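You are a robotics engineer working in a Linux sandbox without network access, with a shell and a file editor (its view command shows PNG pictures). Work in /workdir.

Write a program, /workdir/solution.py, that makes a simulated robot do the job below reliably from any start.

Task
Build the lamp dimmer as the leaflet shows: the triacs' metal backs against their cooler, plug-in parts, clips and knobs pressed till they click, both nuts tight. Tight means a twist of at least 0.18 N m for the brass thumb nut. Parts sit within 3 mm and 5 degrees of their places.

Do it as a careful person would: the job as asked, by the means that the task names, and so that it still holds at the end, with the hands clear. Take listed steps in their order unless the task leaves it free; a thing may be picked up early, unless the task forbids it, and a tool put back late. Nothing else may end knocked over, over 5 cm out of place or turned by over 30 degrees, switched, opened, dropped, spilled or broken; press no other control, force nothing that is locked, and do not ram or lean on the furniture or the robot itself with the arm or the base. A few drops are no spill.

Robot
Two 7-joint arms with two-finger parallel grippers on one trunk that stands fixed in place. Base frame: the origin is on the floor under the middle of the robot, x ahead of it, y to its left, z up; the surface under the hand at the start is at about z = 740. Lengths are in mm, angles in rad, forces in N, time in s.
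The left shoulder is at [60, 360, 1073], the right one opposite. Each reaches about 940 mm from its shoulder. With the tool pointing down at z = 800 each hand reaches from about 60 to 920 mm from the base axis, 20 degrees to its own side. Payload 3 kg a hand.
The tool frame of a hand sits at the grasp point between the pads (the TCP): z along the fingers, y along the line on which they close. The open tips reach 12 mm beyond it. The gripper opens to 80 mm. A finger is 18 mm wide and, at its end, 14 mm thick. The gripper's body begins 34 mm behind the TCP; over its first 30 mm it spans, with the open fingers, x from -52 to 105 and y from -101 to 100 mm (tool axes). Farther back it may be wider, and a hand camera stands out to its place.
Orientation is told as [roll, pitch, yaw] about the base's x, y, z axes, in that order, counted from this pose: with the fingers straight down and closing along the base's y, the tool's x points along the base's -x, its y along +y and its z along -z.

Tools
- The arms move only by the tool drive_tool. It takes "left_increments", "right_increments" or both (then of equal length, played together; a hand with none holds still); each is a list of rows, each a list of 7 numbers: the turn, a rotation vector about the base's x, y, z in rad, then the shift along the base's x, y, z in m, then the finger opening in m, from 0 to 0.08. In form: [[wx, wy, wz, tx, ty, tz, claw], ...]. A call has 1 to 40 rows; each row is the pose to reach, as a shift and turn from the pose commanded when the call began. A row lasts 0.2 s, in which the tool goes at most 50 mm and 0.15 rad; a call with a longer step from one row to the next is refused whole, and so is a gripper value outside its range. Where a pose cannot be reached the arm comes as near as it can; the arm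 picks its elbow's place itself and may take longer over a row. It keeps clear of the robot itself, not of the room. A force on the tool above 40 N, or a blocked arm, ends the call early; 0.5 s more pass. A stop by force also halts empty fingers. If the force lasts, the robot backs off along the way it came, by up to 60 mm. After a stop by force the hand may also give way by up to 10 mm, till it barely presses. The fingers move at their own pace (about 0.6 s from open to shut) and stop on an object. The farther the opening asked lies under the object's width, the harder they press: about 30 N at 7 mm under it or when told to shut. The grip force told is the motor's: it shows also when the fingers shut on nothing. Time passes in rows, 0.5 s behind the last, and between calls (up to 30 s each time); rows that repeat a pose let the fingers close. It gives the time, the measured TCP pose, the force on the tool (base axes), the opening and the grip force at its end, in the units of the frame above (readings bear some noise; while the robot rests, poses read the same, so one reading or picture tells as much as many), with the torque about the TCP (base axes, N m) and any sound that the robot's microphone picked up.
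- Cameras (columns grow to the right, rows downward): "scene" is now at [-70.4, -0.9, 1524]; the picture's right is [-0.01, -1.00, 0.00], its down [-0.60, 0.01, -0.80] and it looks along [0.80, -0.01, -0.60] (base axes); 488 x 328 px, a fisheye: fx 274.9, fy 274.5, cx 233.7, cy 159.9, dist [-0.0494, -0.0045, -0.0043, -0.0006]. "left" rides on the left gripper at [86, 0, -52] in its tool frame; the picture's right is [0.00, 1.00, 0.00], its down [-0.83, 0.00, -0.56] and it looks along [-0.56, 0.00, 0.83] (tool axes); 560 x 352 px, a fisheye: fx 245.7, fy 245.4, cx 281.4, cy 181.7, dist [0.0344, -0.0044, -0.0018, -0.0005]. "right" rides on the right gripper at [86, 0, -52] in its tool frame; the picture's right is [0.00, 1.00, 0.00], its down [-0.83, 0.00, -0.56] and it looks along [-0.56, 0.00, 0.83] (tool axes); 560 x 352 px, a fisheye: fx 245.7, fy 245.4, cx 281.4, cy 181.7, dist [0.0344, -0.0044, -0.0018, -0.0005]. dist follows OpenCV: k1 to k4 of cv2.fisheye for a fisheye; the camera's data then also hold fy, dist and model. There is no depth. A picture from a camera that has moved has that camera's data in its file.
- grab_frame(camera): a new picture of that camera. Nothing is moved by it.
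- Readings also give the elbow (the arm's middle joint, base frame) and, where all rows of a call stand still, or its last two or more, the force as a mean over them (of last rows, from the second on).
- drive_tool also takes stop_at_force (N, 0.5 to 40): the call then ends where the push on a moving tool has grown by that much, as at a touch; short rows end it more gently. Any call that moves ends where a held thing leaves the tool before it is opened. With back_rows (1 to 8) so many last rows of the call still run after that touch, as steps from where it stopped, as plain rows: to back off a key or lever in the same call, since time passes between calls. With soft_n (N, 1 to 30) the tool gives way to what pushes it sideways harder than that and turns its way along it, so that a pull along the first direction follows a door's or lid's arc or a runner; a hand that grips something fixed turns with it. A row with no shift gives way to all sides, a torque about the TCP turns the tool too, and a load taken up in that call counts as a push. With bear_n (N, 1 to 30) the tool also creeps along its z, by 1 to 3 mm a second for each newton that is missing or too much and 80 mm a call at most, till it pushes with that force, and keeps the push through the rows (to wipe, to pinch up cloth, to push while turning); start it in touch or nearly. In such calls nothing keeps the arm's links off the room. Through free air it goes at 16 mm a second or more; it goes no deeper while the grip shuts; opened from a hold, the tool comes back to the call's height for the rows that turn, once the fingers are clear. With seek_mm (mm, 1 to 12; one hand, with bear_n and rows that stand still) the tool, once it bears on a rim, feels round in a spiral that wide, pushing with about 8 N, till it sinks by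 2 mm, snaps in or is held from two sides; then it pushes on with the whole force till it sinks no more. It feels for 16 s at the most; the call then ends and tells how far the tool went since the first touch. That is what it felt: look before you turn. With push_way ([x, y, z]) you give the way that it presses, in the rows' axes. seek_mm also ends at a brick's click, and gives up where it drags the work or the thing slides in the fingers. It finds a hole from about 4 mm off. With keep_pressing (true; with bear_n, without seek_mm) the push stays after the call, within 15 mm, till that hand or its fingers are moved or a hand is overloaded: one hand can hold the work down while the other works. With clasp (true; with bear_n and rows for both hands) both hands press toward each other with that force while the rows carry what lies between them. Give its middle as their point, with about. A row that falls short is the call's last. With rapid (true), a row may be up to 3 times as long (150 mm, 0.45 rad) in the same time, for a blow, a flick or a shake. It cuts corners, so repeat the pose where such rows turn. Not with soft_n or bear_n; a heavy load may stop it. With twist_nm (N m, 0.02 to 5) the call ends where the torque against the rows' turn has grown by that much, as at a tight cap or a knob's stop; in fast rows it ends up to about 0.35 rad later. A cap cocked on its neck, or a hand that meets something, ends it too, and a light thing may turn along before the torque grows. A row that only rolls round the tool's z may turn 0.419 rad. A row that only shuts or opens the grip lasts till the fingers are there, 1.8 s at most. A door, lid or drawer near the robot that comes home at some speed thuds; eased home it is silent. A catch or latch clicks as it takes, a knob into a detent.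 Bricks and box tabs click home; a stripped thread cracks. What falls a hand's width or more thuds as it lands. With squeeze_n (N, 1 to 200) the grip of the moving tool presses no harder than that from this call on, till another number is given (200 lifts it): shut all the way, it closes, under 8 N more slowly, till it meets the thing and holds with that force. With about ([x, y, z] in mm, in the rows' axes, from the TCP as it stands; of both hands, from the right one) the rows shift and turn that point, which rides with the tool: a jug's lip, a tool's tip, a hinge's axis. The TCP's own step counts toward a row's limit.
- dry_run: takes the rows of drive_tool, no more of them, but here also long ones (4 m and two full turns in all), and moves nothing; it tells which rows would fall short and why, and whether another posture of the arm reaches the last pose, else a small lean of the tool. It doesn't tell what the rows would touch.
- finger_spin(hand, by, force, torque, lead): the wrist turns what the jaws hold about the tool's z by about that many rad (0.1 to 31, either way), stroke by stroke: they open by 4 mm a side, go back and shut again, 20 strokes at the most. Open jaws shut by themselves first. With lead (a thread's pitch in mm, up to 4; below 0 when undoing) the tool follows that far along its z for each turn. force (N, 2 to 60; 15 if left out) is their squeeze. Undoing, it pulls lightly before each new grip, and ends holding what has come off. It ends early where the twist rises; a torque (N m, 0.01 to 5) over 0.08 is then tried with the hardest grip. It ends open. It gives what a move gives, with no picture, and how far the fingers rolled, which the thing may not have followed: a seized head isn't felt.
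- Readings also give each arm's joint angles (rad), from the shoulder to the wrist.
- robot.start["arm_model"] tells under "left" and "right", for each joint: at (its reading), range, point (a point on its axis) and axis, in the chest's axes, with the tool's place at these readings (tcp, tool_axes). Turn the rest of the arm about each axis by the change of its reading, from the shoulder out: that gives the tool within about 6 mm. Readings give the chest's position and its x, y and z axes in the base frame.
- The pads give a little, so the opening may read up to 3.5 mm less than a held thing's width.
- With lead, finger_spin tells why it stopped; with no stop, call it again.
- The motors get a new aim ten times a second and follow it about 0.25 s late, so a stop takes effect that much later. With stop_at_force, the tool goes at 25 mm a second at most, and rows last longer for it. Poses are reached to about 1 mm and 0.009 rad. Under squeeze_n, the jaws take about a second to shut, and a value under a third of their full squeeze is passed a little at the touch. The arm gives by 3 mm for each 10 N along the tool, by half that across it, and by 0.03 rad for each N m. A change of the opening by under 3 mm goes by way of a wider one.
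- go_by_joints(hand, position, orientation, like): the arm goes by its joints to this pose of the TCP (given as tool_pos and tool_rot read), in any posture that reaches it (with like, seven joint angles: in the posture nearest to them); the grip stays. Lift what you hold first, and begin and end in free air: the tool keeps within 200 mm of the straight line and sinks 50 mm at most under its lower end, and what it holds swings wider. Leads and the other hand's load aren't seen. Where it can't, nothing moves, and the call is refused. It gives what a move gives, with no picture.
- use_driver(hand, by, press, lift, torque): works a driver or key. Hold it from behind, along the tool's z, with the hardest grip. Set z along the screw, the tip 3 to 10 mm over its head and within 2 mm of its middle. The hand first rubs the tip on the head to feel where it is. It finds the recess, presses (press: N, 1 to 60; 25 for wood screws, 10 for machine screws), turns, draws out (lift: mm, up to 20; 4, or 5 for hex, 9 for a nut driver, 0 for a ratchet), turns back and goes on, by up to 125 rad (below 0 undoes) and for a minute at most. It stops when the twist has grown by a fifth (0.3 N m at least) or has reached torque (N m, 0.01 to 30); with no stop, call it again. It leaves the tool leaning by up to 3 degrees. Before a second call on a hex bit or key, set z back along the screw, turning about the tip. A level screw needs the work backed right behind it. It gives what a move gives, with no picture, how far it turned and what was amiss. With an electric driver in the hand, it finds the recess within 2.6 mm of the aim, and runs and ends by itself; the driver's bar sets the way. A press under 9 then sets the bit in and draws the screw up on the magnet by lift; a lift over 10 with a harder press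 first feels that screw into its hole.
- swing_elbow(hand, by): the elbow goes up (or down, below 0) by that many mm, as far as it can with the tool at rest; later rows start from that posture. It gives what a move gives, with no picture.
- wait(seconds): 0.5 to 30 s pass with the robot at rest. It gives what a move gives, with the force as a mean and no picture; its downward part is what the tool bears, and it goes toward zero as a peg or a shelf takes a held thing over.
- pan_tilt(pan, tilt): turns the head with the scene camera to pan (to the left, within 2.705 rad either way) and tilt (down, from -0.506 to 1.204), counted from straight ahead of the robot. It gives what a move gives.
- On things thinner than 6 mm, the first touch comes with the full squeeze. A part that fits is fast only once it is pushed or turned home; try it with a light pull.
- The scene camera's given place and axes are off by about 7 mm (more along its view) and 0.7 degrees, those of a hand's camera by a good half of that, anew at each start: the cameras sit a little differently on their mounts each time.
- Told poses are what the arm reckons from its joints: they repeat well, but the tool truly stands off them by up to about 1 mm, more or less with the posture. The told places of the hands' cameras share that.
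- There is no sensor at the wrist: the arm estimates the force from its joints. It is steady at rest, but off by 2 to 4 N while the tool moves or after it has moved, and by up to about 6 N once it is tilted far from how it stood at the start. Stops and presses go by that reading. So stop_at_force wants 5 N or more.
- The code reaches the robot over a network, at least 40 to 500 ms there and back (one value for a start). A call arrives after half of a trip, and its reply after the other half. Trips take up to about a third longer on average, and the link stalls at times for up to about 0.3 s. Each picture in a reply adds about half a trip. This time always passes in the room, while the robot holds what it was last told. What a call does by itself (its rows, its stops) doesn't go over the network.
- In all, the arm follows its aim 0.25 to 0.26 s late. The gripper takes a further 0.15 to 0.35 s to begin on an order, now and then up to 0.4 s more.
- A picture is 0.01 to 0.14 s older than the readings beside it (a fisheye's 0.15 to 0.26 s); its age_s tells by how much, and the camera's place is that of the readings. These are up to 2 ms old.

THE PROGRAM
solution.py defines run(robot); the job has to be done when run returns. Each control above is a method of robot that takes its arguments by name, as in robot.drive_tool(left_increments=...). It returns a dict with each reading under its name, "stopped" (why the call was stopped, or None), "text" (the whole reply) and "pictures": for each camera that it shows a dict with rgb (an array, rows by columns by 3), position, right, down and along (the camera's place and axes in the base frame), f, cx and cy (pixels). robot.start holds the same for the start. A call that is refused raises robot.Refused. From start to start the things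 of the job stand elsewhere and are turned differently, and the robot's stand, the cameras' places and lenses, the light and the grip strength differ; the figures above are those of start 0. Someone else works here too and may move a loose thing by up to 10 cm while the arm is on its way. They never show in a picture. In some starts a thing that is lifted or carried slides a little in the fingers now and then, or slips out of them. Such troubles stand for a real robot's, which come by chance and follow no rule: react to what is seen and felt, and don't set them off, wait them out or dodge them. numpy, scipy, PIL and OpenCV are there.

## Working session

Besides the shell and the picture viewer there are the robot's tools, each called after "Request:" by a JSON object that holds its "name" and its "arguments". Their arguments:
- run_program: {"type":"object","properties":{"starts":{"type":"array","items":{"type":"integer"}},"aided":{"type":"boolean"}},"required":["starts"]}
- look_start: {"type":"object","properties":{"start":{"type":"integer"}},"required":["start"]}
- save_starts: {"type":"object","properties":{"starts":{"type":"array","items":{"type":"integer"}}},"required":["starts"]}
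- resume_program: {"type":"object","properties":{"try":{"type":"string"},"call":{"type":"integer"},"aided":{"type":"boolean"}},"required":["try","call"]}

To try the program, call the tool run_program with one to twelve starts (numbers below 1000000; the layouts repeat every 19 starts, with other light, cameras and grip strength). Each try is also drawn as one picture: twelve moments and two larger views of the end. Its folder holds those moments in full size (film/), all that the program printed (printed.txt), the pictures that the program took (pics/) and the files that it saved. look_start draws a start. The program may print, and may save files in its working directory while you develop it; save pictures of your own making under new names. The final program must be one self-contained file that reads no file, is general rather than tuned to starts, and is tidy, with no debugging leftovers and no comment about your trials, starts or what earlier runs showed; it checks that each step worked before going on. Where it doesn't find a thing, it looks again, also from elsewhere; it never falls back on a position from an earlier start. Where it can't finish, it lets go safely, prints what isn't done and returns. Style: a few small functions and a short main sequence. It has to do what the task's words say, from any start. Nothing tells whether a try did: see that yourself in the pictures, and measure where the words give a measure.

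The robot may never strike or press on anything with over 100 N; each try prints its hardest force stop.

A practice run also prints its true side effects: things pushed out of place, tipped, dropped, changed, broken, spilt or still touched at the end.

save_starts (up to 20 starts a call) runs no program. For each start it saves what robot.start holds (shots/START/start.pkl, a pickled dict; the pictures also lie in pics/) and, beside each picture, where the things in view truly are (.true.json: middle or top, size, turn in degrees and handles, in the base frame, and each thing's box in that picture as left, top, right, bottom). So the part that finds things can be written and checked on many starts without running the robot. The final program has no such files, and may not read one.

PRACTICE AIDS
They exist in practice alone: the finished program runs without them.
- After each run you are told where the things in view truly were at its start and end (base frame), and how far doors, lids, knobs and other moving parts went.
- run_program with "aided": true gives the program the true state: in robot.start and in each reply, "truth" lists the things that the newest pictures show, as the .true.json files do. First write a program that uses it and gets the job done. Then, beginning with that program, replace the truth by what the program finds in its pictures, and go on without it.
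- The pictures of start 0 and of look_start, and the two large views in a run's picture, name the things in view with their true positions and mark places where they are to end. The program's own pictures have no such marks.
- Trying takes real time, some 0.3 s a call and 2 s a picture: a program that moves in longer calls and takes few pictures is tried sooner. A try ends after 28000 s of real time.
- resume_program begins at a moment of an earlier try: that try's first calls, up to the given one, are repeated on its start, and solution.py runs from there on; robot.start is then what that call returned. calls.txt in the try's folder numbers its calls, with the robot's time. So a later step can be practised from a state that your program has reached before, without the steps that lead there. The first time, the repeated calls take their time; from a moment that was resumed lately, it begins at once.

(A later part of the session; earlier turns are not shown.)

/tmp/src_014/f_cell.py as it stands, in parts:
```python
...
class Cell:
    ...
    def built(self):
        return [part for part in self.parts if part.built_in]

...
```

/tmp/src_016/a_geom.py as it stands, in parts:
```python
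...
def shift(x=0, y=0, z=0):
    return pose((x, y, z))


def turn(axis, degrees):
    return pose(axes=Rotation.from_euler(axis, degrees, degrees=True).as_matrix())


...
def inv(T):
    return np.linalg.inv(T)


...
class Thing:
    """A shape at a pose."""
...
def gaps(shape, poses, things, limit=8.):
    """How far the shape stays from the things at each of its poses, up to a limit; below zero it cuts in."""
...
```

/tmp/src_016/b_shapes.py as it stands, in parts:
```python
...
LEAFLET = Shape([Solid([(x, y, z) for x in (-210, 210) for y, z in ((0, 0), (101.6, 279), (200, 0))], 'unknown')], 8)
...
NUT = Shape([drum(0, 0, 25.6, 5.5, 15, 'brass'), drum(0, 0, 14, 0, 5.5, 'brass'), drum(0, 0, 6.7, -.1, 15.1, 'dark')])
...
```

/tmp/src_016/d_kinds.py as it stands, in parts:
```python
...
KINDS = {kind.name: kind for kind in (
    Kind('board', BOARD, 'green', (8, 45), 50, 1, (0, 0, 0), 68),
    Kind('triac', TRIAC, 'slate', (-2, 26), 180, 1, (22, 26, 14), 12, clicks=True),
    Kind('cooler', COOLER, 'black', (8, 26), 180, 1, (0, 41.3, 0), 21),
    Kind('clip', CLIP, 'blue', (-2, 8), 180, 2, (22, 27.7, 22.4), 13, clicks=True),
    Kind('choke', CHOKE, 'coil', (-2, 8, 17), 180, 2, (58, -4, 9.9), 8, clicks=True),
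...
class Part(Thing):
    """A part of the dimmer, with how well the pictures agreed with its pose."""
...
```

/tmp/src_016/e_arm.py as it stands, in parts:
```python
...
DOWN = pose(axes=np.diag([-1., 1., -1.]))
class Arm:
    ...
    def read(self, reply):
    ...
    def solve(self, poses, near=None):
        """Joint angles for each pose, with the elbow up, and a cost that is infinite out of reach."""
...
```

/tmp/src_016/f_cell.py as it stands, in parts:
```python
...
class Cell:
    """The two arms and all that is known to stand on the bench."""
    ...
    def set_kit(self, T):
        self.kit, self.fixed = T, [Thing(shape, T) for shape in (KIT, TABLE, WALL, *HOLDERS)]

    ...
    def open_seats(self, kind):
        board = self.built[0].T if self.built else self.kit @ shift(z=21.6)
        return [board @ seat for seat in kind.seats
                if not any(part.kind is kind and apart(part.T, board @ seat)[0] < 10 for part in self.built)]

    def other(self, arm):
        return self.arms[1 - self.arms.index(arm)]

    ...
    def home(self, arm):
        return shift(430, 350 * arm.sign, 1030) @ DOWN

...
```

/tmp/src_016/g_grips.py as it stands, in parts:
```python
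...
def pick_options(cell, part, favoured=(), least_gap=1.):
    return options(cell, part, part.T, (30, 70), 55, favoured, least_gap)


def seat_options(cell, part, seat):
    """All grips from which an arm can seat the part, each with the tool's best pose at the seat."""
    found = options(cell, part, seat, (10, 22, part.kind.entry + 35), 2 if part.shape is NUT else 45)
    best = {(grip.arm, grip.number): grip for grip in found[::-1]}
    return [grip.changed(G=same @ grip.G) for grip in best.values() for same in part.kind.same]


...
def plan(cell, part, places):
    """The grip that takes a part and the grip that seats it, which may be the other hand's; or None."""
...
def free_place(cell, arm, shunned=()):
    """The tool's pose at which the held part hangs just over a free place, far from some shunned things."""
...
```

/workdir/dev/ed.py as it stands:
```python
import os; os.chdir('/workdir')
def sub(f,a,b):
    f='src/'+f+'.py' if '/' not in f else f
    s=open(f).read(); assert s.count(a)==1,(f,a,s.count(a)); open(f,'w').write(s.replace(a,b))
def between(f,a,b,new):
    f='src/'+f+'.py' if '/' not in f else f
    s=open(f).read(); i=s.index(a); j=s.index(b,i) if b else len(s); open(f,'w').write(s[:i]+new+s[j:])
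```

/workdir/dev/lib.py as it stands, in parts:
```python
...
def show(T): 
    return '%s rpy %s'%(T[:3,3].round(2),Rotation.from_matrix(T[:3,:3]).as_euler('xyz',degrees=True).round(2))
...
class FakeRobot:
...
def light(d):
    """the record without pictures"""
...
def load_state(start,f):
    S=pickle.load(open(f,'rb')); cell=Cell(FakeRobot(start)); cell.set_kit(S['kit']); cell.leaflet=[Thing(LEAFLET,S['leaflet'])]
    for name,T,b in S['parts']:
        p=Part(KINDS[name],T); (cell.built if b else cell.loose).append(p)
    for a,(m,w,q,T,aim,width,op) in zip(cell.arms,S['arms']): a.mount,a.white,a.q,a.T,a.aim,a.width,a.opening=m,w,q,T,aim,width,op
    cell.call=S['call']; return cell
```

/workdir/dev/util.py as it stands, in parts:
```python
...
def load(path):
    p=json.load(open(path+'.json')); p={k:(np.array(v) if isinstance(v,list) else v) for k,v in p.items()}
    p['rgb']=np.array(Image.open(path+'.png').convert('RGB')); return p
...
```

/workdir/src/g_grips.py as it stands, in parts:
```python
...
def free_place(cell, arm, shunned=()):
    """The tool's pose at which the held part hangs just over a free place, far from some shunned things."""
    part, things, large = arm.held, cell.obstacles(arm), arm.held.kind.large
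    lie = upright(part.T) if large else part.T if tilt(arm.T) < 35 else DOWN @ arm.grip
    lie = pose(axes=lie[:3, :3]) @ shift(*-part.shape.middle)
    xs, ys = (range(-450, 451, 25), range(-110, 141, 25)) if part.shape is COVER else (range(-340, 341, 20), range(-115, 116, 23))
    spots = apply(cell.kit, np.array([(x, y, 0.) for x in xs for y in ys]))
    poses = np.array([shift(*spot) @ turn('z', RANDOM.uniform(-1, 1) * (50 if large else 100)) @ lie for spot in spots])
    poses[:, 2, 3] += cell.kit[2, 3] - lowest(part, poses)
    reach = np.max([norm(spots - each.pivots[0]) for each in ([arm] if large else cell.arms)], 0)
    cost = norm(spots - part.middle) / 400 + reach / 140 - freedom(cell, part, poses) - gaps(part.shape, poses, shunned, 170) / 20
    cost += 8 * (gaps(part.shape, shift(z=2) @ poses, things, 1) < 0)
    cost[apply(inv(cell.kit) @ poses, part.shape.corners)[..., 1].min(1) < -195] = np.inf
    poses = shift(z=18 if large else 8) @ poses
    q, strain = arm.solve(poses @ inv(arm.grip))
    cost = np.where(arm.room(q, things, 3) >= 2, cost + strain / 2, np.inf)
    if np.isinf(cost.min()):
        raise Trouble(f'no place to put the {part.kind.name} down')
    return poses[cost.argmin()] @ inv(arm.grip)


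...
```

```bash
cd /workdir; sed -n '/NUT/,$p' runs/016_start34/log.txt | cut -c1-200 | head -150
```

```text
[734] NUT [ t=1419 ]
[739]    118 study nut 3.4/0.53 [1775] true [-0.4, -0.6, 0.3] tilt 0/1
[739]   plan 2.6+2.6 right w26/35 tilt 1 [-0. -0. 18.] place tilt 0 [-0. -0. 18.]
[742]    119 grasp nut 3.7/0.46 moved 1.0 mm 1.2 deg true [-0.1, -1.5, 0.5] tilt 0/1
[744]    120 grasp nut 3.7/0.44 moved 0.6 mm 0.3 deg true [-0.3, -1.1, -0.3] tilt 0/2
[749]   grasp w 24.8 of 26 F [-2. -1. -0.] g 33
[752]    121 in_hand nut 3.5/0.66 moved 0.5 mm 1.9 deg true [-0.8, -0.4, 0.3] tilt 3/1
[757]    122 in_hand nut 3.3/0.58 moved 0.7 mm 1.1 deg true [-0.1, 0.4, 0.3] tilt 2/1
[762]    123 in_hand nut 3.1/0.59 moved 0.9 mm 2.6 deg true [0.4, -0.7, 0.7] tilt 1/2
[767]    124 in_hand nut 3.3/0.61 moved 0.7 mm 1.0 deg true [0.5, -0.3, 0.2] tilt 3/1
[771]     push 7 N went 8.1 of 15.5 off [0.4 0.4 5.4] F [-2. -0.  1.] w 24.8 stop 
[771]   misfit [0.4 0.4 5.4] 0.3 5.425767127806353
[771]   -- tighten
[776]     spin [ 0.3  0.5 19.8] tilt 0.8 38.6 [0.1, -0.21, -0.02] None ['fingers rolled: 12.008', 'strokes: 5']
[781]     spin [ 0.7  0.6 14.5] tilt 0.2 38.6 [-0.01, -0.05, -0.07] None ['fingers rolled: 12.008', 'strokes: 6']
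[785]     spin [ 0.3  0.4 14.1] tilt 0.6 38.3 [0.02, 0.07, -0.04] None ['fingers rolled: 12.008', 'strokes: 6']
[788]     spin [-0.1  0.4 16.7] tilt 0.8 38.9 [0.21, 0.0, -0.05] None ['fingers rolled: 10.629', 'strokes: 8']
[793]     spin [ 0.2  0.6 17.2] tilt 0.0 39.6 [0.0, 0.01, -0.08] None ['fingers rolled: 3.997', 'strokes: 4']
[798]     spin [ 0.7  0.5 17.7] tilt 0.5 38.6 [0.06, -0.15, 0.06] None ['fingers rolled: 3.997', 'strokes: 3']
[801]     spin [ 0.6  0.4 16.9] tilt 0.2 39.6 [0.13, -0.08, -0.05] the twist at the wrist rose to the torque asked for ['fingers rolled: 0.803', 'strokes: 2', 'stopped: the twist at the wrist rose to 
[805]    125 put_in nut 3.6/0.70 moved 2.0 mm 6.0 deg true [-1.1, 0.0, 1.1] tilt 0/1
[805]   misfit [ 0.9  0.3 -1.7] 6.0 -1.7169992435045742
[805] NUT [ t=1818 ]
[809]    126 study nut 2.9/0.52 [1673] true [-0.4, -0.2, -0.5] tilt 0/2
[809]   NO PLAN
[809]   remedies 2.4:nut
[812]    127 grasp nut 3.2/0.63 moved 1.4 mm 10.1 deg true [-1.0, -0.9, 0.5] tilt 0/5
[814]    128 grasp nut 3.0/0.64 moved 0.9 mm 0.4 deg true [-0.6, -0.1, 0.4] tilt 0/1
[819]   grasp w 24.8 of 26 F [-0. -1.  1.] g 33
[820]   -- put_down
[823]     push 6 N went 12.7 of 33.0 off [   0.6 -344.8  -79.3] F [ 0. -0.  0.] w 24.8 stop 
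[825] TROUBLE the nut had no room to be taken
[825]   -- clear_hands
[832]    129 study nut 3.4/0.60 [1822] true [-0.4, 0.1, -0.3] tilt 0/1
[832]   NO PLAN
[832]   remedies 2.5:nut
[835]    130 grasp nut 3.5/0.47 moved 0.4 mm 1.7 deg true [-0.2, -0.3, -0.1] tilt 0/1
[837]    131 grasp nut 3.7/0.46 moved 0.6 mm 2.4 deg true [-0.4, -0.4, 0.1] tilt 0/1
[842]   grasp w 24.4 of 26 F [ 1. -0.  0.] g 33
[843]   -- put_down
[844] TROUBLE the right arm did not get there: stopped (right hand): the held thing left the tool; the commanded pose is now the measured one
[844]   -- clear_hands
[879] SURVEY nut(260,0) knob(-241,-49) knob(-196,-46)
[883]    132 study nut 3.4/0.68 [1584] true [-0.4, -0.1, -0.6] tilt 0/0
[883]   NO PLAN
[883]   remedies 2.4:nut
[886]    133 grasp nut 3.6/0.44 moved 1.1 mm 1.5 deg true [-0.5, -0.8, 0.2] tilt 0/2
[888]    134 grasp nut 3.6/0.47 moved 0.7 mm 1.2 deg true [-0.2, -0.6, -0.0] tilt 0/1
[893]   grasp w 24.1 of 26 F [-2. -1.  1.] g 32
[894]   -- put_down
[897]     push 6 N went 12.4 of 33.0 off [-1.000e-01 -3.244e+02 -7.880e+01] F [-0. -1. -1.] w 24.1 stop 
[899] TROUBLE the nut had no room to be taken
[899]   -- clear_hands
[934] SURVEY nut(239,0) knob(-241,-49) knob(-196,-46)
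[939]    135 study nut 3.5/0.62 [1873] true [-0.7, -0.8, -0.1] tilt 0/1
[939]   NO PLAN
[939]   remedies 2.5:nut
[942]    136 grasp nut 3.8/0.60 moved 0.5 mm 4.1 deg true [-0.8, -0.4, 0.2] tilt 0/1
[944]    137 grasp nut 3.8/0.64 moved 0.8 mm 3.4 deg true [-1.0, -1.1, 0.5] tilt 0/1
[949]   grasp w 24.4 of 26 F [-0.  0.  0.] g 33
[950]   -- put_down
[953]     push 6 N went 13.0 of 33.0 off [ 3.00e-01 -3.24e+02 -7.93e+01] F [-1. -1.  2.] w 24.4 stop 
[955] TROUBLE the nut had no room to be taken
[955]   -- clear_hands
[963]    138 study nut 3.4/0.61 [1771] true [0.3, -0.9, -0.4] tilt 0/0
[963]   NO PLAN
[963]   remedies 2.4:nut
[966]    139 grasp nut 3.7/0.57 moved 0.2 mm 1.9 deg true [0.2, -1.0, -0.5] tilt 0/2
[968]    140 grasp nut 3.7/0.60 moved 1.2 mm 2.1 deg true [-0.1, -1.3, 0.7] tilt 0/1
[973]   grasp w 24.8 of 26 F [-1. -2.  0.] g 32
[974]   -- put_down
[977]     push 6 N went 12.4 of 33.0 off [-1.000e-01 -3.243e+02 -7.900e+01] F [-1. -2.  1.] w 24.8 stop 
[979] TROUBLE the nut had no room to be taken
[979]   -- clear_hands
[986]    141 study nut 3.4/0.52 [1941] true [-0.0, -0.4, 0.2] tilt 0/1
[986]   NO PLAN
[986]   remedies 2.5:nut
[989]    142 grasp nut 3.9/0.45 moved 1.0 mm 4.2 deg true [0.7, -1.0, 0.5] tilt 0/1
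[991]    143 grasp nut 3.6/0.44 moved 0.3 mm 0.1 deg true [0.4, -0.7, -0.2] tilt 0/1
[996]   grasp w 24.8 of 26 F [-0. -1.  2.] g 33
[997]   -- put_down
[1000]     push 6 N went 13.3 of 33.0 off [   0.8 -324.1  -79.3] F [-0. -0. -0.] w 24.8 stop 
[1002] TROUBLE the nut had no room to be taken
[1002]   -- clear_hands
[1009]    144 study nut 3.3/0.45 [1885] true [0.1, -0.2, 0.1] tilt 0/1
[1009]   NO PLAN
[1009]   remedies 2.5:nut
[1012]    145 grasp nut 3.5/0.62 moved 0.7 mm 0.8 deg true [-0.3, -0.7, -0.1] tilt 0/1
[1014]    146 grasp nut 3.6/0.59 moved 0.6 mm 0.6 deg true [0.3, -0.3, -0.5] tilt 0/1
[1019]   grasp w 24.8 of 26 F [-0. -1.  3.] g 33
[1020]   -- put_down
[1023]     push 6 N went 13.2 of 33.0 off [   0.6 -324.5  -79.4] F [-0. -2.  1.] w 24.8 stop 
[1025] TROUBLE the nut had no room to be taken
[1025]   -- clear_hands
[1060] SURVEY nut(240,0) knob(-197,-46) knob(-241,-49)
[1065]    147 study nut 3.5/0.63 [1615] true [-0.2, -0.3, -0.1] tilt 0/1
[1065]   NO PLAN
[1065]   remedies 2.5:nut
[1068]    148 grasp nut 3.2/0.43 moved 0.3 mm 0.3 deg true [-0.4, -0.3, 0.1] tilt 0/1
[1070]    149 grasp nut 3.6/0.45 moved 0.7 mm 0.9 deg true [-0.7, -0.7, 0.1] tilt 0/1
[1075]   grasp w 24.1 of 26 F [-2. -0.  1.] g 33
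[1076]   -- put_down
[1079]     push 6 N went 12.7 of 33.0 off [ 1.000e-01 -3.243e+02 -7.950e+01] F [-2. -3.  2.] w 24.1 stop 
[1081] TROUBLE the nut had no room to be taken
[1081]   -- clear_hands
[1089]    150 study nut 3.5/0.54 [2000] true [-1.0, -0.2, 0.1] tilt 0/1
[1089]   NO PLAN
[1089]   remedies 2.5:nut
[1092]    151 grasp nut 3.5/0.65 moved 0.6 mm 0.1 deg true [-0.5, 0.1, -0.2] tilt 0/1
[1094]    152 grasp nut 3.7/0.62 moved 0.5 mm 4.7 deg true [-0.6, -0.3, -0.0] tilt 0/1
[1099]   grasp w 24.4 of 26 F [-2. -1.  2.] g 33
[1100]   -- put_down
[1103]     push 6 N went 13.2 of 33.0 off [ 3.000e-01 -3.247e+02 -7.970e+01] F [-1. -1.  1.] w 24.4 stop 
[1105] TROUBLE the nut had no room to be taken
[1105]   -- clear_hands
[1112]    153 study nut 3.6/0.59 [2026] true [-0.8, -0.8, 0.3] tilt 0/0
[1112]   NO PLAN
[1112]   remedies 2.5:nut
[1115]    154 grasp nut 3.6/0.65 moved 1.6 mm 4.4 deg true [-0.8, 0.3, 1.5] tilt 0/2
[1117]    155 grasp nut 3.6/0.54 moved 0.7 mm 1.7 deg true [-0.5, -0.4, 0.8] tilt 0/1
[1122]   grasp w 24.4 of 26 F [-1. -1.  1.] g 33
[1123]   -- put_down
[1126]     push 6 N went 13.5 of 33.0 off [   0.7 -324.   -79.6] F [-1. -1.  1.] w 24.4 stop 
[1128] TROUBLE the nut had no room to be taken
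[1128] TROUBLE a nut could not be built in
[1128]   -- clear_hands
```

```bash
cd /workdir; export OMP_NUM_THREADS=1 OPENBLAS_NUM_THREADS=1; python3 - <<'E'
import json,glob
for s in range(19):
    T=json.load(open(glob.glob(f'shots/{s}/pics/*scene.true.json')[0]))
    T=T if isinstance(T,list) else T.get('things',T)
    if s==0: print(T[0])
    t=[x for x in T if 'triac' in x['name'] and 'power' in x['name']]
    print(s,[x.get('centre') or x.get('middle') for x in t][:1])
E
cat > /tmp/t1.py <<'E'
exec(open('/workdir/dev/lib.py').read())
start=light('runs/016_start34')[0]
for kx,ky in [(555,-35),(555,65),(655,-35),(655,65),(705,-35),(705,15),(705,65),(755,-35),(755,15),(755,65)]:
    cell=Cell(FakeRobot(start)); cell.set_kit(shift(kx,ky,748)@turn('z',-90)); cell.leaflet=[Thing(LEAFLET,cell.kit@shift(0,230,-8))]
    out=[]
    for kind in KINDS.values():
        for seat in cell.open_seats(kind):
            p=Part(kind,seat); S=seat_options(cell,p,seat)
            out.append(kind.name[:3]+':'+'/'.join('%.1f'%min([g.cost for g in S if g.arm is a],default=np.inf) for a in cell.arms))
            cell.built.append(p)
    print(kx,ky,' '.join(out),flush=True)
E
python3 /tmp/t1.py
```

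```text
{'name': 'dimmer board', 'centre': [826.0, -248.0, 795.0], 'size': [190.0, 120.0, 75.0], 'yaw': -62.0, 'tilt': 0, 'foot_top_z': [758.0, 833.0], 'box': [261, 163, 310, 194]}
0 [[590.0, -145.0, 766.0]]
1 [[590.0, -195.0, 766.0]]
2 [[540.0, -195.0, 766.0]]
3 [[440.0, -95.0, 766.0]]
4 [[490.0, -145.0, 766.0]]
5 [[490.0, -95.0, 766.0]]
6 [[590.0, -95.0, 766.0]]
7 [[590.0, -95.0, 766.0]]
8 [[490.0, -95.0, 766.0]]
9 [[540.0, -145.0, 766.0]]
10 [[540.0, -95.0, 766.0]]
11 [[440.0, -145.0, 766.0]]
12 [[590.0, -145.0, 766.0]]
13 [[540.0, -195.0, 766.0]]
14 [[490.0, -95.0, 766.0]]
15 [[640.0, -145.0, 766.0]]
16 [[490.0, -195.0, 766.0]]
17 [[490.0, -95.0, 766.0]]
18 [[440.0, -95.0, 766.0]]
555 -35 boa:2.4/2.3 tri:1.6/1.7 tri:1.7/1.7 coo:1.9/1.8 cli:2.5/2.6 cli:2.6/2.7 cho:3.1/3.0 cho:3.1/2.9 fus:1.8/1.9 cap:1.9/2.2 cap:2.4/1.9 cov:1.5/1.4 nut:2.5/2.6 nut:2.6/2.6 kno:2.0/2.0 kno:2.1/2.0
555 65 boa:2.2/2.3 tri:1.6/1.7 tri:1.9/1.8 coo:1.8/1.8 cli:2.6/2.7 cli:2.4/2.5 cho:2.9/3.0 cho:3.1/3.1 fus:1.9/1.9 cap:2.0/2.4 cap:2.2/2.0 cov:1.4/1.4 nut:2.6/2.6 nut:2.6/2.6 kno:2.0/2.0 kno:2.0/2.0
655 -35 boa:2.3/2.2 tri:1.6/1.7 tri:1.6/1.8 coo:1.7/1.9 cli:2.6/2.6 cli:2.7/2.5 cho:3.0/3.2 cho:3.4/3.0 fus:1.8/1.8 cap:2.0/2.2 cap:2.5/2.0 cov:1.4/1.4 nut:2.5/2.6 nut:2.6/2.5 kno:2.0/2.0 kno:2.0/2.0
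655 65 boa:2.3/2.3 tri:1.6/1.9 tri:1.7/1.7 coo:1.9/1.9 cli:2.5/2.7 cli:2.5/2.7 cho:3.0/3.5 cho:3.1/3.1 fus:1.9/1.6 cap:2.0/2.5 cap:2.1/2.1 cov:1.5/1.5 nut:2.6/2.7 nut:2.6/2.6 kno:2.0/2.1 kno:2.0/2.0
705 -35 boa:2.3/2.3 tri:2.0/1.8 tri:1.9/1.7 coo:2.0/2.0 cli:2.6/2.5 cli:2.8/2.5 cho:3.0/3.6 cho:3.7/3.0 fus:1.7/1.7 cap:2.0/2.3 cap:2.5/2.0 cov:1.5/1.4 nut:2.5/2.6 nut:inf/2.6 kno:2.0/2.0 kno:2.1/2.1
705 15 boa:2.4/2.4 tri:1.7/1.6 tri:1.8/1.8 coo:1.9/1.8 cli:2.5/2.7 cli:2.7/2.5 cho:3.2/3.8 cho:3.6/3.2 fus:1.6/1.8 cap:2.0/2.3 cap:2.3/2.0 cov:1.4/1.5 nut:2.6/2.8 nut:2.6/2.6 kno:2.0/2.1 kno:2.0/2.0
705 65 boa:2.3/2.5 tri:1.7/1.9 tri:1.7/2.3 coo:1.7/2.2 cli:2.6/3.0 cli:2.7/2.5 cho:3.1/3.8 cho:3.1/4.0 fus:1.7/1.6 cap:2.0/2.5 cap:2.2/2.0 cov:1.4/1.5 nut:2.6/inf nut:2.6/2.6 kno:2.0/2.1 kno:2.0/2.0
755 -35 boa:3.0/2.4 tri:4.6/1.8 tri:2.5/2.2 coo:2.8/2.3 cli:3.2/2.8 cli:3.9/2.8 cho:4.1/3.8 cho:3.6/3.8 fus:1.9/1.9 cap:2.6/2.3 cap:2.5/2.1 cov:1.7/1.5 nut:2.6/inf nut:inf/2.6 kno:2.0/2.0 kno:2.0/2.0
755 15 boa:2.5/2.5 tri:2.4/2.2 tri:1.8/4.6 coo:2.3/2.9 cli:2.6/3.2 cli:3.0/2.9 cho:3.9/3.7 cho:3.7/4.0 fus:1.8/1.7 cap:2.0/2.5 cap:2.3/2.2 cov:1.5/1.5 nut:2.6/inf nut:inf/2.6 kno:2.0/2.0 kno:2.0/2.0
755 65 boa:2.3/3.0 tri:1.9/5.3 tri:1.8/4.8 coo:2.1/3.2 cli:2.6/4.5 cli:2.6/3.4 cho:3.3/3.8 cho:3.7/4.1 fus:1.8/1.8 cap:2.0/2.6 cap:2.1/2.9 cov:1.5/1.7 nut:2.6/inf nut:2.7/2.6 kno:2.0/2.2 kno:2.0/2.0
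```

```bash
cd /workdir; export OMP_NUM_THREADS=1 OPENBLAS_NUM_THREADS=1; python3 - <<'E'
exec(open('dev/ed.py').read())
sub('g_grips',"""    cost += 8 * (gaps(part.shape, shift(z=2) @ poses, things, 1) < 0)
""","""    cost += 8 * (gaps(part.shape, shift(z=2) @ poses, things, 1) < 0)
    for each in [] if large else cell.arms:
        cost += 6 * np.isinf(each.solve(np.array([shift(*spot) @ shift(z=110) @ DOWN for spot in spots]))[1])
""")
E
cat > /tmp/t1.py <<'E'
exec(open('/workdir/dev/lib.py').read())
start=light('runs/016_start34')[0]
for k in range(3):
    cell=load_state(start,'runs/016_start34/state_13.pkl')
    nut=[p for p in cell.loose if p.shape is NUT][0]
    seat=cell.open_seats(nut.kind)[0]
    g=pick_options(cell,nut,least_gap=-.9)[0]; a=g.arm
    a.T=shift(z=75)@g.tool; a.q=a.solve(a.T[None])[0][0]; a.width=25; a.held=nut; a.grip=inv(g.G); nut.T=a.T@a.grip
    b=cell.other(a); b.T=cell.home(b); b.q=b.solve(b.T[None])[0][0]
    t=time.time(); tool=free_place(cell,a); t=time.time()-t
    nut.T=shift(z=-8)@tool@a.grip; a.held=None
    o=plan(cell,nut,seat_options(cell,nut,seat))
    print(show(inv(cell.kit)@nut.T),'%.1fs'%t,o and (o[0].arm.side,o[0].width,round(o[0].cost,1),round(o[1].cost,1)))
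E
python3 /tmp/t1.py; for r in 34 39 51 21 33 30; do echo "== $r"; grep -n -B7 -A1 TROUBLE runs/016_start$r/log.txt | grep -v -E "nut" | cut -c1-170 | head -60; done
```

```text
[260.34   0.77   0.79] rpy [  2.41   6.   -91.97] 0.9s None
[139.88 -91.17   0.79] rpy [  2.41   6.   -59.66] 0.9s ('left', np.int64(26), np.float64(2.9), np.float64(2.7))
[-120.13 -114.17    0.79] rpy [  2.41   6.   -59.26] 0.9s ('left', np.int64(26), np.float64(3.4), np.float64(2.7))
== 34
72-[275]    41 put_in clip 2.8/0.51 moved 0.5 mm 0.1 deg true [1.4, 0.1, 0.3] tilt 0/0
73-[275]   misfit [0.6 0.3 0.2] 0.4 0.16957672468743112
74-[275] CLIP [ t=537 ]
75-[282]    42 study clip 3.2/0.58 [1114] true [0.2, -0.4, 0.4] tilt 0/1
76-[282]   plan 2.7+3.2 right w5/14 tilt 19 [-3.  0. 29.] place tilt 20 [-3.  0. 29.]
77-[285]    43 grasp clip 3.2/0.70 moved 0.5 mm 0.6 deg true [0.4, 0.1, 0.3] tilt 0/1
78-[287]    44 grasp clip 4.0/0.73 moved 0.7 mm 0.8 deg true [0.4, 0.3, 0.2] tilt 0/1
79:[292] TROUBLE the fingers did not close on the clip as planned
80-[292]   grasp w 11.2 of 5 F [-1. -1.  0.] g 33
81-[292]   -- clear_hands
82-[294]   -- shake_off
83-[303]    45 study clip 3.2/0.54 [1094, 669] true [-0.6, -0.4, 0.7] tilt 0/0
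84-[303]   plan 2.6+3.4 right w5/14 tilt 20 [ 3. -0. 29.] place tilt 20 [ 3. -0. 29.]
85-[306]    46 grasp clip 3.6/0.75 moved 0.9 mm 0.3 deg true [-0.1, -0.4, -0.1] tilt 0/0
86-[308]    47 grasp clip 4.0/0.79 moved 0.8 mm 0.3 deg true [0.2, -0.1, 0.4] tilt 0/0
87:[313] TROUBLE the fingers did not close on the clip as planned
88-[313]   grasp w 11.2 of 5 F [ 0. -2.  1.] g 33
--
147-[489]   remedies 7.1:cover 24.7:capacitor
148-[493]    77 study cover 1.8/0.56 [2469] true [0.0, -0.2, 0.9] tilt 4/3
149-[496]    78 grasp cover 1.8/0.51 moved 0.7 mm 0.9 deg true [-0.5, -0.5, 1.1] tilt 4/3
150-[498]    79 grasp cover 1.9/0.53 moved 0.4 mm 0.6 deg true [0.1, -0.4, 1.4] tilt 4/4
151-[503]   grasp w 68.0 of 67 F [ 1. -1.  0.] g 33
152-[504]   -- put_down
153-[507]     push 6 N went 23.3 of 33.0 off [ 83.1 451.1 -32.1] F [ 0.  0. -1.] w 68.0 stop 
154:[509] TROUBLE the fuse had no room to be taken
155-[509]   -- clear_hands
--
250-[809]   NO PLAN
254-[819]   grasp w 24.8 of 26 F [-0. -1.  1.] g 33
255-[820]   -- put_down
256-[823]     push 6 N went 12.7 of 33.0 off [   0.6 -344.8  -79.3] F [ 0. -0.  0.] w 24.8 stop 
258-[825]   -- clear_hands
260-[832]   NO PLAN
264-[842]   grasp w 24.4 of 26 F [ 1. -0.  0.] g 33
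265-[843]   -- put_down
266:[844] TROUBLE the right arm did not get there: stopped (right hand): the held thing left the tool; the commanded pose is now the measured one
267-[844]   -- clear_hands
--
270-[883]   NO PLAN
274-[893]   grasp w 24.1 of 26 F [-2. -1.  1.] g 32
275-[894]   -- put_down
276-[897]     push 6 N went 12.4 of 33.0 off [-1.000e-01 -3.244e+02 -7.880e+01] F [-0. -1. -1.] w 24.1 stop 
278-[899]   -- clear_hands
--
281-[939]   NO PLAN
285-[949]   grasp w 24.4 of 26 F [-0.  0.  0.] g 33
286-[950]   -- put_down
287-[953]     push 6 N went 13.0 of 33.0 off [ 3.00e-01 -3.24e+02 -7.93e+01] F [-1. -1.  2.] w 24.4 stop 
289-[955]   -- clear_hands
--
291-[963]   NO PLAN
295-[973]   grasp w 24.8 of 26 F [-1. -2.  0.] g 32
296-[974]   -- put_down
297-[977]     push 6 N went 12.4 of 33.0 off [-1.000e-01 -3.243e+02 -7.900e+01] F [-1. -2.  1.] w 24.8 stop 
299-[979]   -- clear_hands
--
301-[986]   NO PLAN
305-[996]   grasp w 24.8 of 26 F [-0. -1.  2.] g 33
306-[997]   -- put_down
== 39
179-[607]   remedies 23.5:knob 24.0:cover 24.9:knob
180-[611]    98 study cover 2.2/0.58 [3124] true [0.7, 0.2, 1.0] tilt 0/0
181-[614]    99 grasp cover 2.1/0.48 moved 0.5 mm 0.1 deg true [0.8, -0.1, 0.5] tilt 0/0
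182-[616]    100 grasp cover 2.9/0.44 moved 0.2 mm 0.1 deg true [0.6, -0.0, 0.7] tilt 0/0
183-[621]   grasp w 11.9 of 12 F [-1.  3.  1.] g 29
184-[622]   -- put_down
185-[625]     push 6 N went 24.4 of 33.0 off [150.2 470.4 -33.4] F [ 1.  1. -0.] w 11.9 stop 
186:[627] TROUBLE the capacitor had no room to be taken
187-[627]   -- clear_hands
--
190-[634]   remedies 23.5:knob 24.9:knob
191-[638]    102 study knob 2.9/0.66 [1654] true [-0.1, 0.1, -0.4] tilt 0/1
192-[641]    103 grasp knob 2.8/0.76 moved 0.7 mm 1.1 deg true [0.2, 0.3, -0.9] tilt 0/1
193-[643]    104 grasp knob 3.2/0.73 moved 0.2 mm 0.4 deg true [0.2, 0.0, -0.4] tilt 0/1
194-[648]   grasp w 21.2 of 23 F [-0.  0.  1.] g 28
195-[649]   -- put_down
196-[654]     push 6 N went 13.1 of 33.0 off [-104.   -79.4  -31.6] F [1. 1. 2.] w 21.2 stop 
197:[656] TROUBLE the capacitor had no room to be taken
198-[656]   -- clear_hands
199-[663]    105 study capac 3.2/0.52 [1835] true [-0.5, -0.4, 0.0] tilt 90/91
200-[663]   NO PLAN
201-[663]   remedies 6.6:[-49, -9] 9.6:[0, 30] 10.3:[-10, -11] 10.9:[0, 15] 12.0:[15, -3] 23.2:[-15, -3]
202-[669]   shove left [-49.  -9.  -0.] h 4.7 tilt 24 went 15
203:[669] TROUBLE the capacitor had no room to be taken
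204-[669]   -- clear_hands
== 51
114-[383]    63 in_hand choke 1.2/0.29 moved 3.6 mm 0.8 deg true [0.8, -5.1, 2.9] tilt 16/1
115-[389]    64 in_hand choke 0.8/0.30 moved 1.9 mm 1.6 deg true [-0.3, -3.8, 3.0] tilt 16/1
116-[394]    65 in_hand choke 1.0/0.33 moved 0.6 mm 0.4 deg true [-0.5, -3.2, 2.4] tilt 15/1
117-[398]     push 7 N went 13.5 of 15.0 off [ 0.4  0.3 -0.5] F [-2. -0.  4.] w 24.0  
118-[399]     push 15 N went 0.2 of 3.5 off [ 0.9  0.5 -0.7] F [-4. -1. 10.] w 24.0  
119-[400]     push 28 N went 2.9 of 7.3 off [ 1.8 -1.1 -3.6] F [-5. -5. 18.] w 24.2  
120-[402]    66 in_hand choke 0.1/0.31 moved 2.3 mm 0.1 deg true [-0.9, -1.4, 5.2] tilt 9/1
121:[402] TROUBLE the choke does not sit in the fingers as it did
122-[402]   -- clear_hands
--
147-[486]   grasp w 17.0 of 18 F [0. 1. 0.] g 27
148-[487]   -- hand_over
149-[492]    80 in_hand fuse 2.9/0.57 moved 0.6 mm 4.7 deg true [-0.4, -0.7, -0.5] tilt 47/50
150-[494]    81 grasp fuse 3.0/0.71 moved 1.0 mm 1.8 deg true [0.0, 0.0, 0.2] tilt 47/51
151-[496]    82 grasp fuse 3.2/0.73 moved 1.4 mm 7.6 deg true [-0.0, 1.0, -1.3] tilt 47/46
152-[501]   grasp w 23.5 of 24 F [ 0. -2. -1.] g 27
153-[507]     HEARD thud
154:[507] TROUBLE the left arm did not get there: stopped (left hand): the held thing left the tool; the commanded pose is now the measured one
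155-[507]     refused left x g dq 1.97
--
196-[668]   remedies 5.6:cover
197-[672]    104 study cover 1.9/0.61 [2663, 2062] true [0.2, -1.0, 0.5] tilt 0/0
198-[675]    105 grasp cover 1.6/0.62 moved 1.3 mm 0.5 deg true [0.8, -1.4, 1.6] tilt 0/0
199-[677]    106 grasp cover 2.0/0.50 moved 0.2 mm 0.4 deg true [0.3, -1.1, 0.6] tilt 0/0
200-[682]   grasp w 12.0 of 12 F [-0. -2.  2.] g 27
201-[683]   -- put_down
202-[686]     push 6 N went 24.5 of 33.0 off [ 25.4 470.8 -33.3] F [-1. -0. -2.] w 12.0 stop 
203:[688] TROUBLE the capacitor had no room to be taken
204-[688]   -- clear_hands
--
206-[695]   NO PLAN
207-[695]   remedies 2.3:capacitor
208-[698]    108 grasp capac 3.7/0.72 moved 0.6 mm 1.3 deg true [-0.2, 0.1, 1.3] tilt 90/88
209-[700]    109 grasp capac 3.5/0.63 moved 1.1 mm 0.4 deg true [-0.3, -0.4, 0.4] tilt 90/89
210-[705]   grasp w 18.0 of 19 F [-1. -0. -0.] g 28
211-[706]   -- put_down
212-[709]     push 6 N went 13.5 of 33.0 off [124.7 166.1 -27.2] F [-0. -1. -2.] w 18.0 stop 
213:[711] TROUBLE the capacitor had no room to be taken
214-[711]   -- clear_hands
== 21
85-[273]   remedies 10.4:capacitor 10.7:[15, 3] 12.4:choke 12.9:[30, 5] 15.4:[13, 8] 23.2:[-13, -8]
86-[277]    46 study capac 3.4/0.69 [2091] true [-0.1, 0.3, -0.5] tilt 59/59
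87-[280]    47 grasp capac 3.2/0.79 moved 0.6 mm 1.0 deg true [-0.6, 0.2, -0.5] tilt 59/60
88-[282]    48 grasp capac 3.5/0.62 moved 0.6 mm 1.2 deg true [-0.7, 0.3, -0.5] tilt 59/60
89-[287]   grasp w 25.5 of 26 F [-1. -0.  1.] g 27
90-[288]   -- put_down
91-[293]     push 6 N went 13.0 of 33.0 off [113.5  40.6 -26.1] F [-2.  0. -0.] w 25.5 stop 
92:[295] TROUBLE the choke had no room to be taken
93-[295]   -- clear_hands
--
128-[417]    68 put_in choke 2.0/0.58 moved 0.6 mm 0.6 deg true [-1.4, 0.0, -0.3] tilt 2/1
129-[417]   misfit [ 0.3 -0.   0.4] 0.7 0.3595738941314721
130-[417] FUSE [ t=599 ]
131-[424]    69 study fuse 3.6/0.68 [1760, 1528] true [-0.1, -0.7, -0.6] tilt 90/87
132-[424]   plan 3.8+5.2 left w24/33 tilt 9 [  0. -13.   3.] -> right w24 place tilt 30 [-0.  8. 23.]
133-[427]    70 grasp fuse 3.5/0.78 moved 1.3 mm 6.7 deg true [-0.3, -0.1, 0.6] tilt 90/91
134-[429]    71 grasp fuse -1.4/0.56 moved 0.3 mm 0.4 deg true [-0.0, -0.4, -0.1] tilt 90/87
135:[429] TROUBLE the fuse is not where it was
136-[429]   grasp w 32.9 of 24 F [-2.  0.  1.] g 0
== 33
102-[339]    54 study choke 3.2/0.64 [2337] true [-0.1, -0.5, 0.6] tilt 82/84
103-[339]   plan 6.9+4.6 left w29/38 tilt 20 [12. -0. 14.] -> right w25 place tilt 10 [-2.  0. 28.]
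104-[342]    55 grasp choke 2.4/0.56 moved 0.6 mm 0.5 deg true [0.4, -0.8, 0.7] tilt 82/84
105-[344]    56 grasp choke 2.2/0.43 moved 0.6 mm 3.5 deg true [0.6, -0.4, 0.8] tilt 82/84
106-[349]   grasp w 30.7 of 29 F [ 2. -1.  3.] g 27
107-[350]   -- hand_over
108-[355]    57 in_hand choke 1.1/0.46 moved 3.7 mm 8.3 deg true [-0.7, -1.3, -0.4] tilt 52/59
109:[355] TROUBLE the choke cannot be handed over as it sits
110-[355]   -- clear_hands
--
175-[567]   grasp w 18.2 of 19 F [ 0. -0. -1.] g 27
176-[568]   -- hand_over
177-[573]    92 in_hand capac 2.9/0.63 moved 1.5 mm 2.5 deg true [-0.5, 0.3, -0.7] tilt 62/63
178-[575]    93 grasp capac 3.6/0.74 moved 1.1 mm 0.6 deg true [0.4, 0.9, -0.3] tilt 62/63
179-[577]    94 grasp capac 2.8/0.62 moved 1.1 mm 2.3 deg true [0.2, 0.2, 0.6] tilt 62/61
180-[582]   grasp w 9.9 of 10 F [-3.  2.  0.] g 24
181-[589]    95 in_hand capac 2.5/0.53 moved 1.0 mm 3.3 deg true [0.3, 0.0, 0.4] tilt 3/3
182:[589] TROUBLE the capacitor has slid too far in the fingers
183-[589]   -- clear_hands
== 30
54-[197] CLIP [ t=306 ]
55-[203]    29 study clip 2.7/0.51 [877] true [0.4, -0.4, 0.1] tilt 0/1
56-[203]   plan 2.5+2.5 right w5/14 tilt 1 [ 0. -0. 30.] place tilt 0 [ 0. -0. 30.]
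57-[206]    30 grasp clip 3.3/0.53 moved 0.8 mm 2.0 deg true [-0.2, -0.3, 0.7] tilt 0/3
58-[208]    31 grasp clip 2.8/0.47 moved 0.6 mm 1.6 deg true [0.1, -0.1, -0.4] tilt 0/2
59-[213]   grasp w 5.0 of 5 F [-1. -4.  0.] g 32
60-[217]    32 in_hand clip 1.8/0.41 moved 1.1 mm 2.3 deg true [-0.4, -0.2, 0.7] tilt 2/3
61:[223] TROUBLE the left arm did not get there: it fell short
62-[223]     refused left x g x d dq 0.21
--
118-[396]    62 put_in choke 2.3/0.51 moved 1.0 mm 4.0 deg true [0.9, -0.8, 0.4] tilt 2/4
119-[396]   misfit [ 0.  -0.2 -0.1] 3.9 -0.13554276089769246
120-[396] FUSE [ t=607 ]
121-[403]    63 study fuse 2.9/0.49 [1511] true [0.5, 0.4, 0.2] tilt 90/93
122-[403]   NO PLAN
123-[403]   remedies 6.1:cover 6.4:[-32, -38] 6.4:[-43, -25] 6.6:[-49, -9] 6.6:[-69, -40] 6.6:[-79, -14]
124-[409]   shove left [-69. -40.  -0.] h 1.9 tilt 0 went 76
125:[409] TROUBLE the fuse had no room to be taken
126-[409]   -- clear_hands
```

```bash
cd /workdir; export OMP_NUM_THREADS=1 OPENBLAS_NUM_THREADS=1; sed -n 100,140p runs/016_start51/log.txt | cut -c1-170; cat dev/ovs.py; python3 dev/ovs.py runs/016_start51 58 66
```

```text
[344]     push 28 N went 2.3 of 7.5 off [ 0.5  1.9 -2.8] F [-8. -2. 15.] w 24.0  snap
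[348]    56 put_in choke 2.4/0.54 moved 3.4 mm 1.8 deg true [0.9, 0.2, 0.8] tilt 0/2
[348]   misfit [ 0.2 -0.  -0. ] 1.9 -0.030271084380046887
[348] CHOKE [ t=484 ]
[353]    57 study choke 2.7/0.53 [1892, 1297, 1275] true [0.8, -0.3, 1.2] tilt 93/95
[353]   plan 6.9+4.8 left w29/38 tilt 5 [-12.   0.  14.] -> right w25 place tilt 10 [ 2. -0. 28.]
[356]    58 grasp choke 2.9/0.63 moved 0.7 mm 0.6 deg true [0.8, -0.9, 0.8] tilt 93/94
[358]    59 grasp choke 2.7/0.50 moved 1.4 mm 2.9 deg true [0.6, -1.7, 1.5] tilt 93/95
[362]   grasp w 30.8 of 29 F [0. 0. 4.] g 27
[363]   -- hand_over
[368]    60 in_hand choke 1.1/0.34 moved 5.9 mm 1.5 deg true [0.3, -2.9, -1.1] tilt 36/48
[370]    61 grasp choke 1.8/0.42 moved 0.7 mm 5.0 deg true [0.5, -2.2, -0.1] tilt 36/43
[372]    62 grasp choke 1.8/0.37 moved 0.9 mm 4.6 deg true [0.9, -2.7, -0.7] tilt 36/44
[377]   grasp w 24.0 of 25 F [0. 0. 0.] g 27
[383]    63 in_hand choke 1.2/0.29 moved 3.6 mm 0.8 deg true [0.8, -5.1, 2.9] tilt 16/1
[389]    64 in_hand choke 0.8/0.30 moved 1.9 mm 1.6 deg true [-0.3, -3.8, 3.0] tilt 16/1
[394]    65 in_hand choke 1.0/0.33 moved 0.6 mm 0.4 deg true [-0.5, -3.2, 2.4] tilt 15/1
[398]     push 7 N went 13.5 of 15.0 off [ 0.4  0.3 -0.5] F [-2. -0.  4.] w 24.0  
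[399]     push 15 N went 0.2 of 3.5 off [ 0.9  0.5 -0.7] F [-4. -1. 10.] w 24.0  
[400]     push 28 N went 2.9 of 7.3 off [ 1.8 -1.1 -3.6] F [-5. -5. 18.] w 24.2  
[402]    66 in_hand choke 0.1/0.31 moved 2.3 mm 0.1 deg true [-0.9, -1.4, 5.2] tilt 9/1
[402] TROUBLE the choke does not sit in the fingers as it did
[402]   -- clear_hands
[407]   -- put_down
[411]     push 6 N went 16.3 of 33.0 off [-111.   -42.5  -27.8] F [1. 0. 1.] w 24.2 stop 
[418]    67 study choke 3.1/0.57 [2227] true [0.8, 0.4, 0.5] tilt 93/96
[418]   plan 4.7+5.0 right w28/37 tilt 14 [ 9. -0. -2.] -> left w25 place tilt 10 [ 2. -0. 29.]
[421]    68 grasp choke 3.4/0.68 moved 1.3 mm 2.1 deg true [1.0, -0.5, 1.4] tilt 93/94
[423]    69 grasp choke 3.5/0.72 moved 1.3 mm 1.5 deg true [0.5, -0.7, 1.2] tilt 93/95
[428]   grasp w 27.2 of 28 F [ 1.  1. -1.] g 27
[429]   -- hand_over
[434]    70 in_hand choke 2.2/0.48 moved 0.6 mm 1.6 deg true [0.2, -0.3, 0.5] tilt 68/71
[436]    71 grasp choke 2.3/0.49 moved 1.7 mm 4.8 deg true [0.5, 1.2, 1.1] tilt 68/66
[438]    72 grasp choke 2.1/0.45 moved 1.4 mm 5.3 deg true [-0.1, 0.0, 1.5] tilt 68/66
[443]   grasp w 24.0 of 25 F [-2. -2.  0.] g 27
[450]    73 in_hand choke 2.2/0.48 moved 2.3 mm 3.2 deg true [-0.5, 0.1, 1.4] tilt 2/3
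[455]    74 in_hand choke 2.0/0.47 moved 1.2 mm 0.6 deg true [0.4, 0.3, 0.7] tilt 1/1
[460]    75 in_hand choke 2.1/0.42 moved 1.3 mm 1.5 deg true [0.7, 0.4, 1.1] tilt 2/2
[464]     push 7 N went 7.8 of 14.9 off [ 1.1 -0.8  5.1] F [-1.  0.  0.] w 24.0 stop 
[465]     push 15 N went 5.7 of 9.1 off [ 0.2 -1.2 -0.6] F [-1.  1.  6.] w 24.0  snap
[469]    76 put_in choke 2.7/0.53 moved 1.6 mm 0.3 deg true [0.4, 0.4, 0.1] tilt 1/0
import sys,glob
from PIL import Image
d=sys.argv[1]; a,b=int(sys.argv[2]),int(sys.argv[3])
fs=[f for f in sorted(glob.glob(d+'/ov/*.png')) if a<=int(f.split('/')[-1][:3])<=b]
W=1800; x=y=0; out=Image.new('RGB',(W,6000)); h=0
for f in fs:
    im=Image.open(f)
    if x+im.width>W: x=0; y+=h+4
    out.paste(im,(x,y)); x+=im.width; h=im.height
out.crop((0,0,W,y+h)).save('/tmp/o.png')
```

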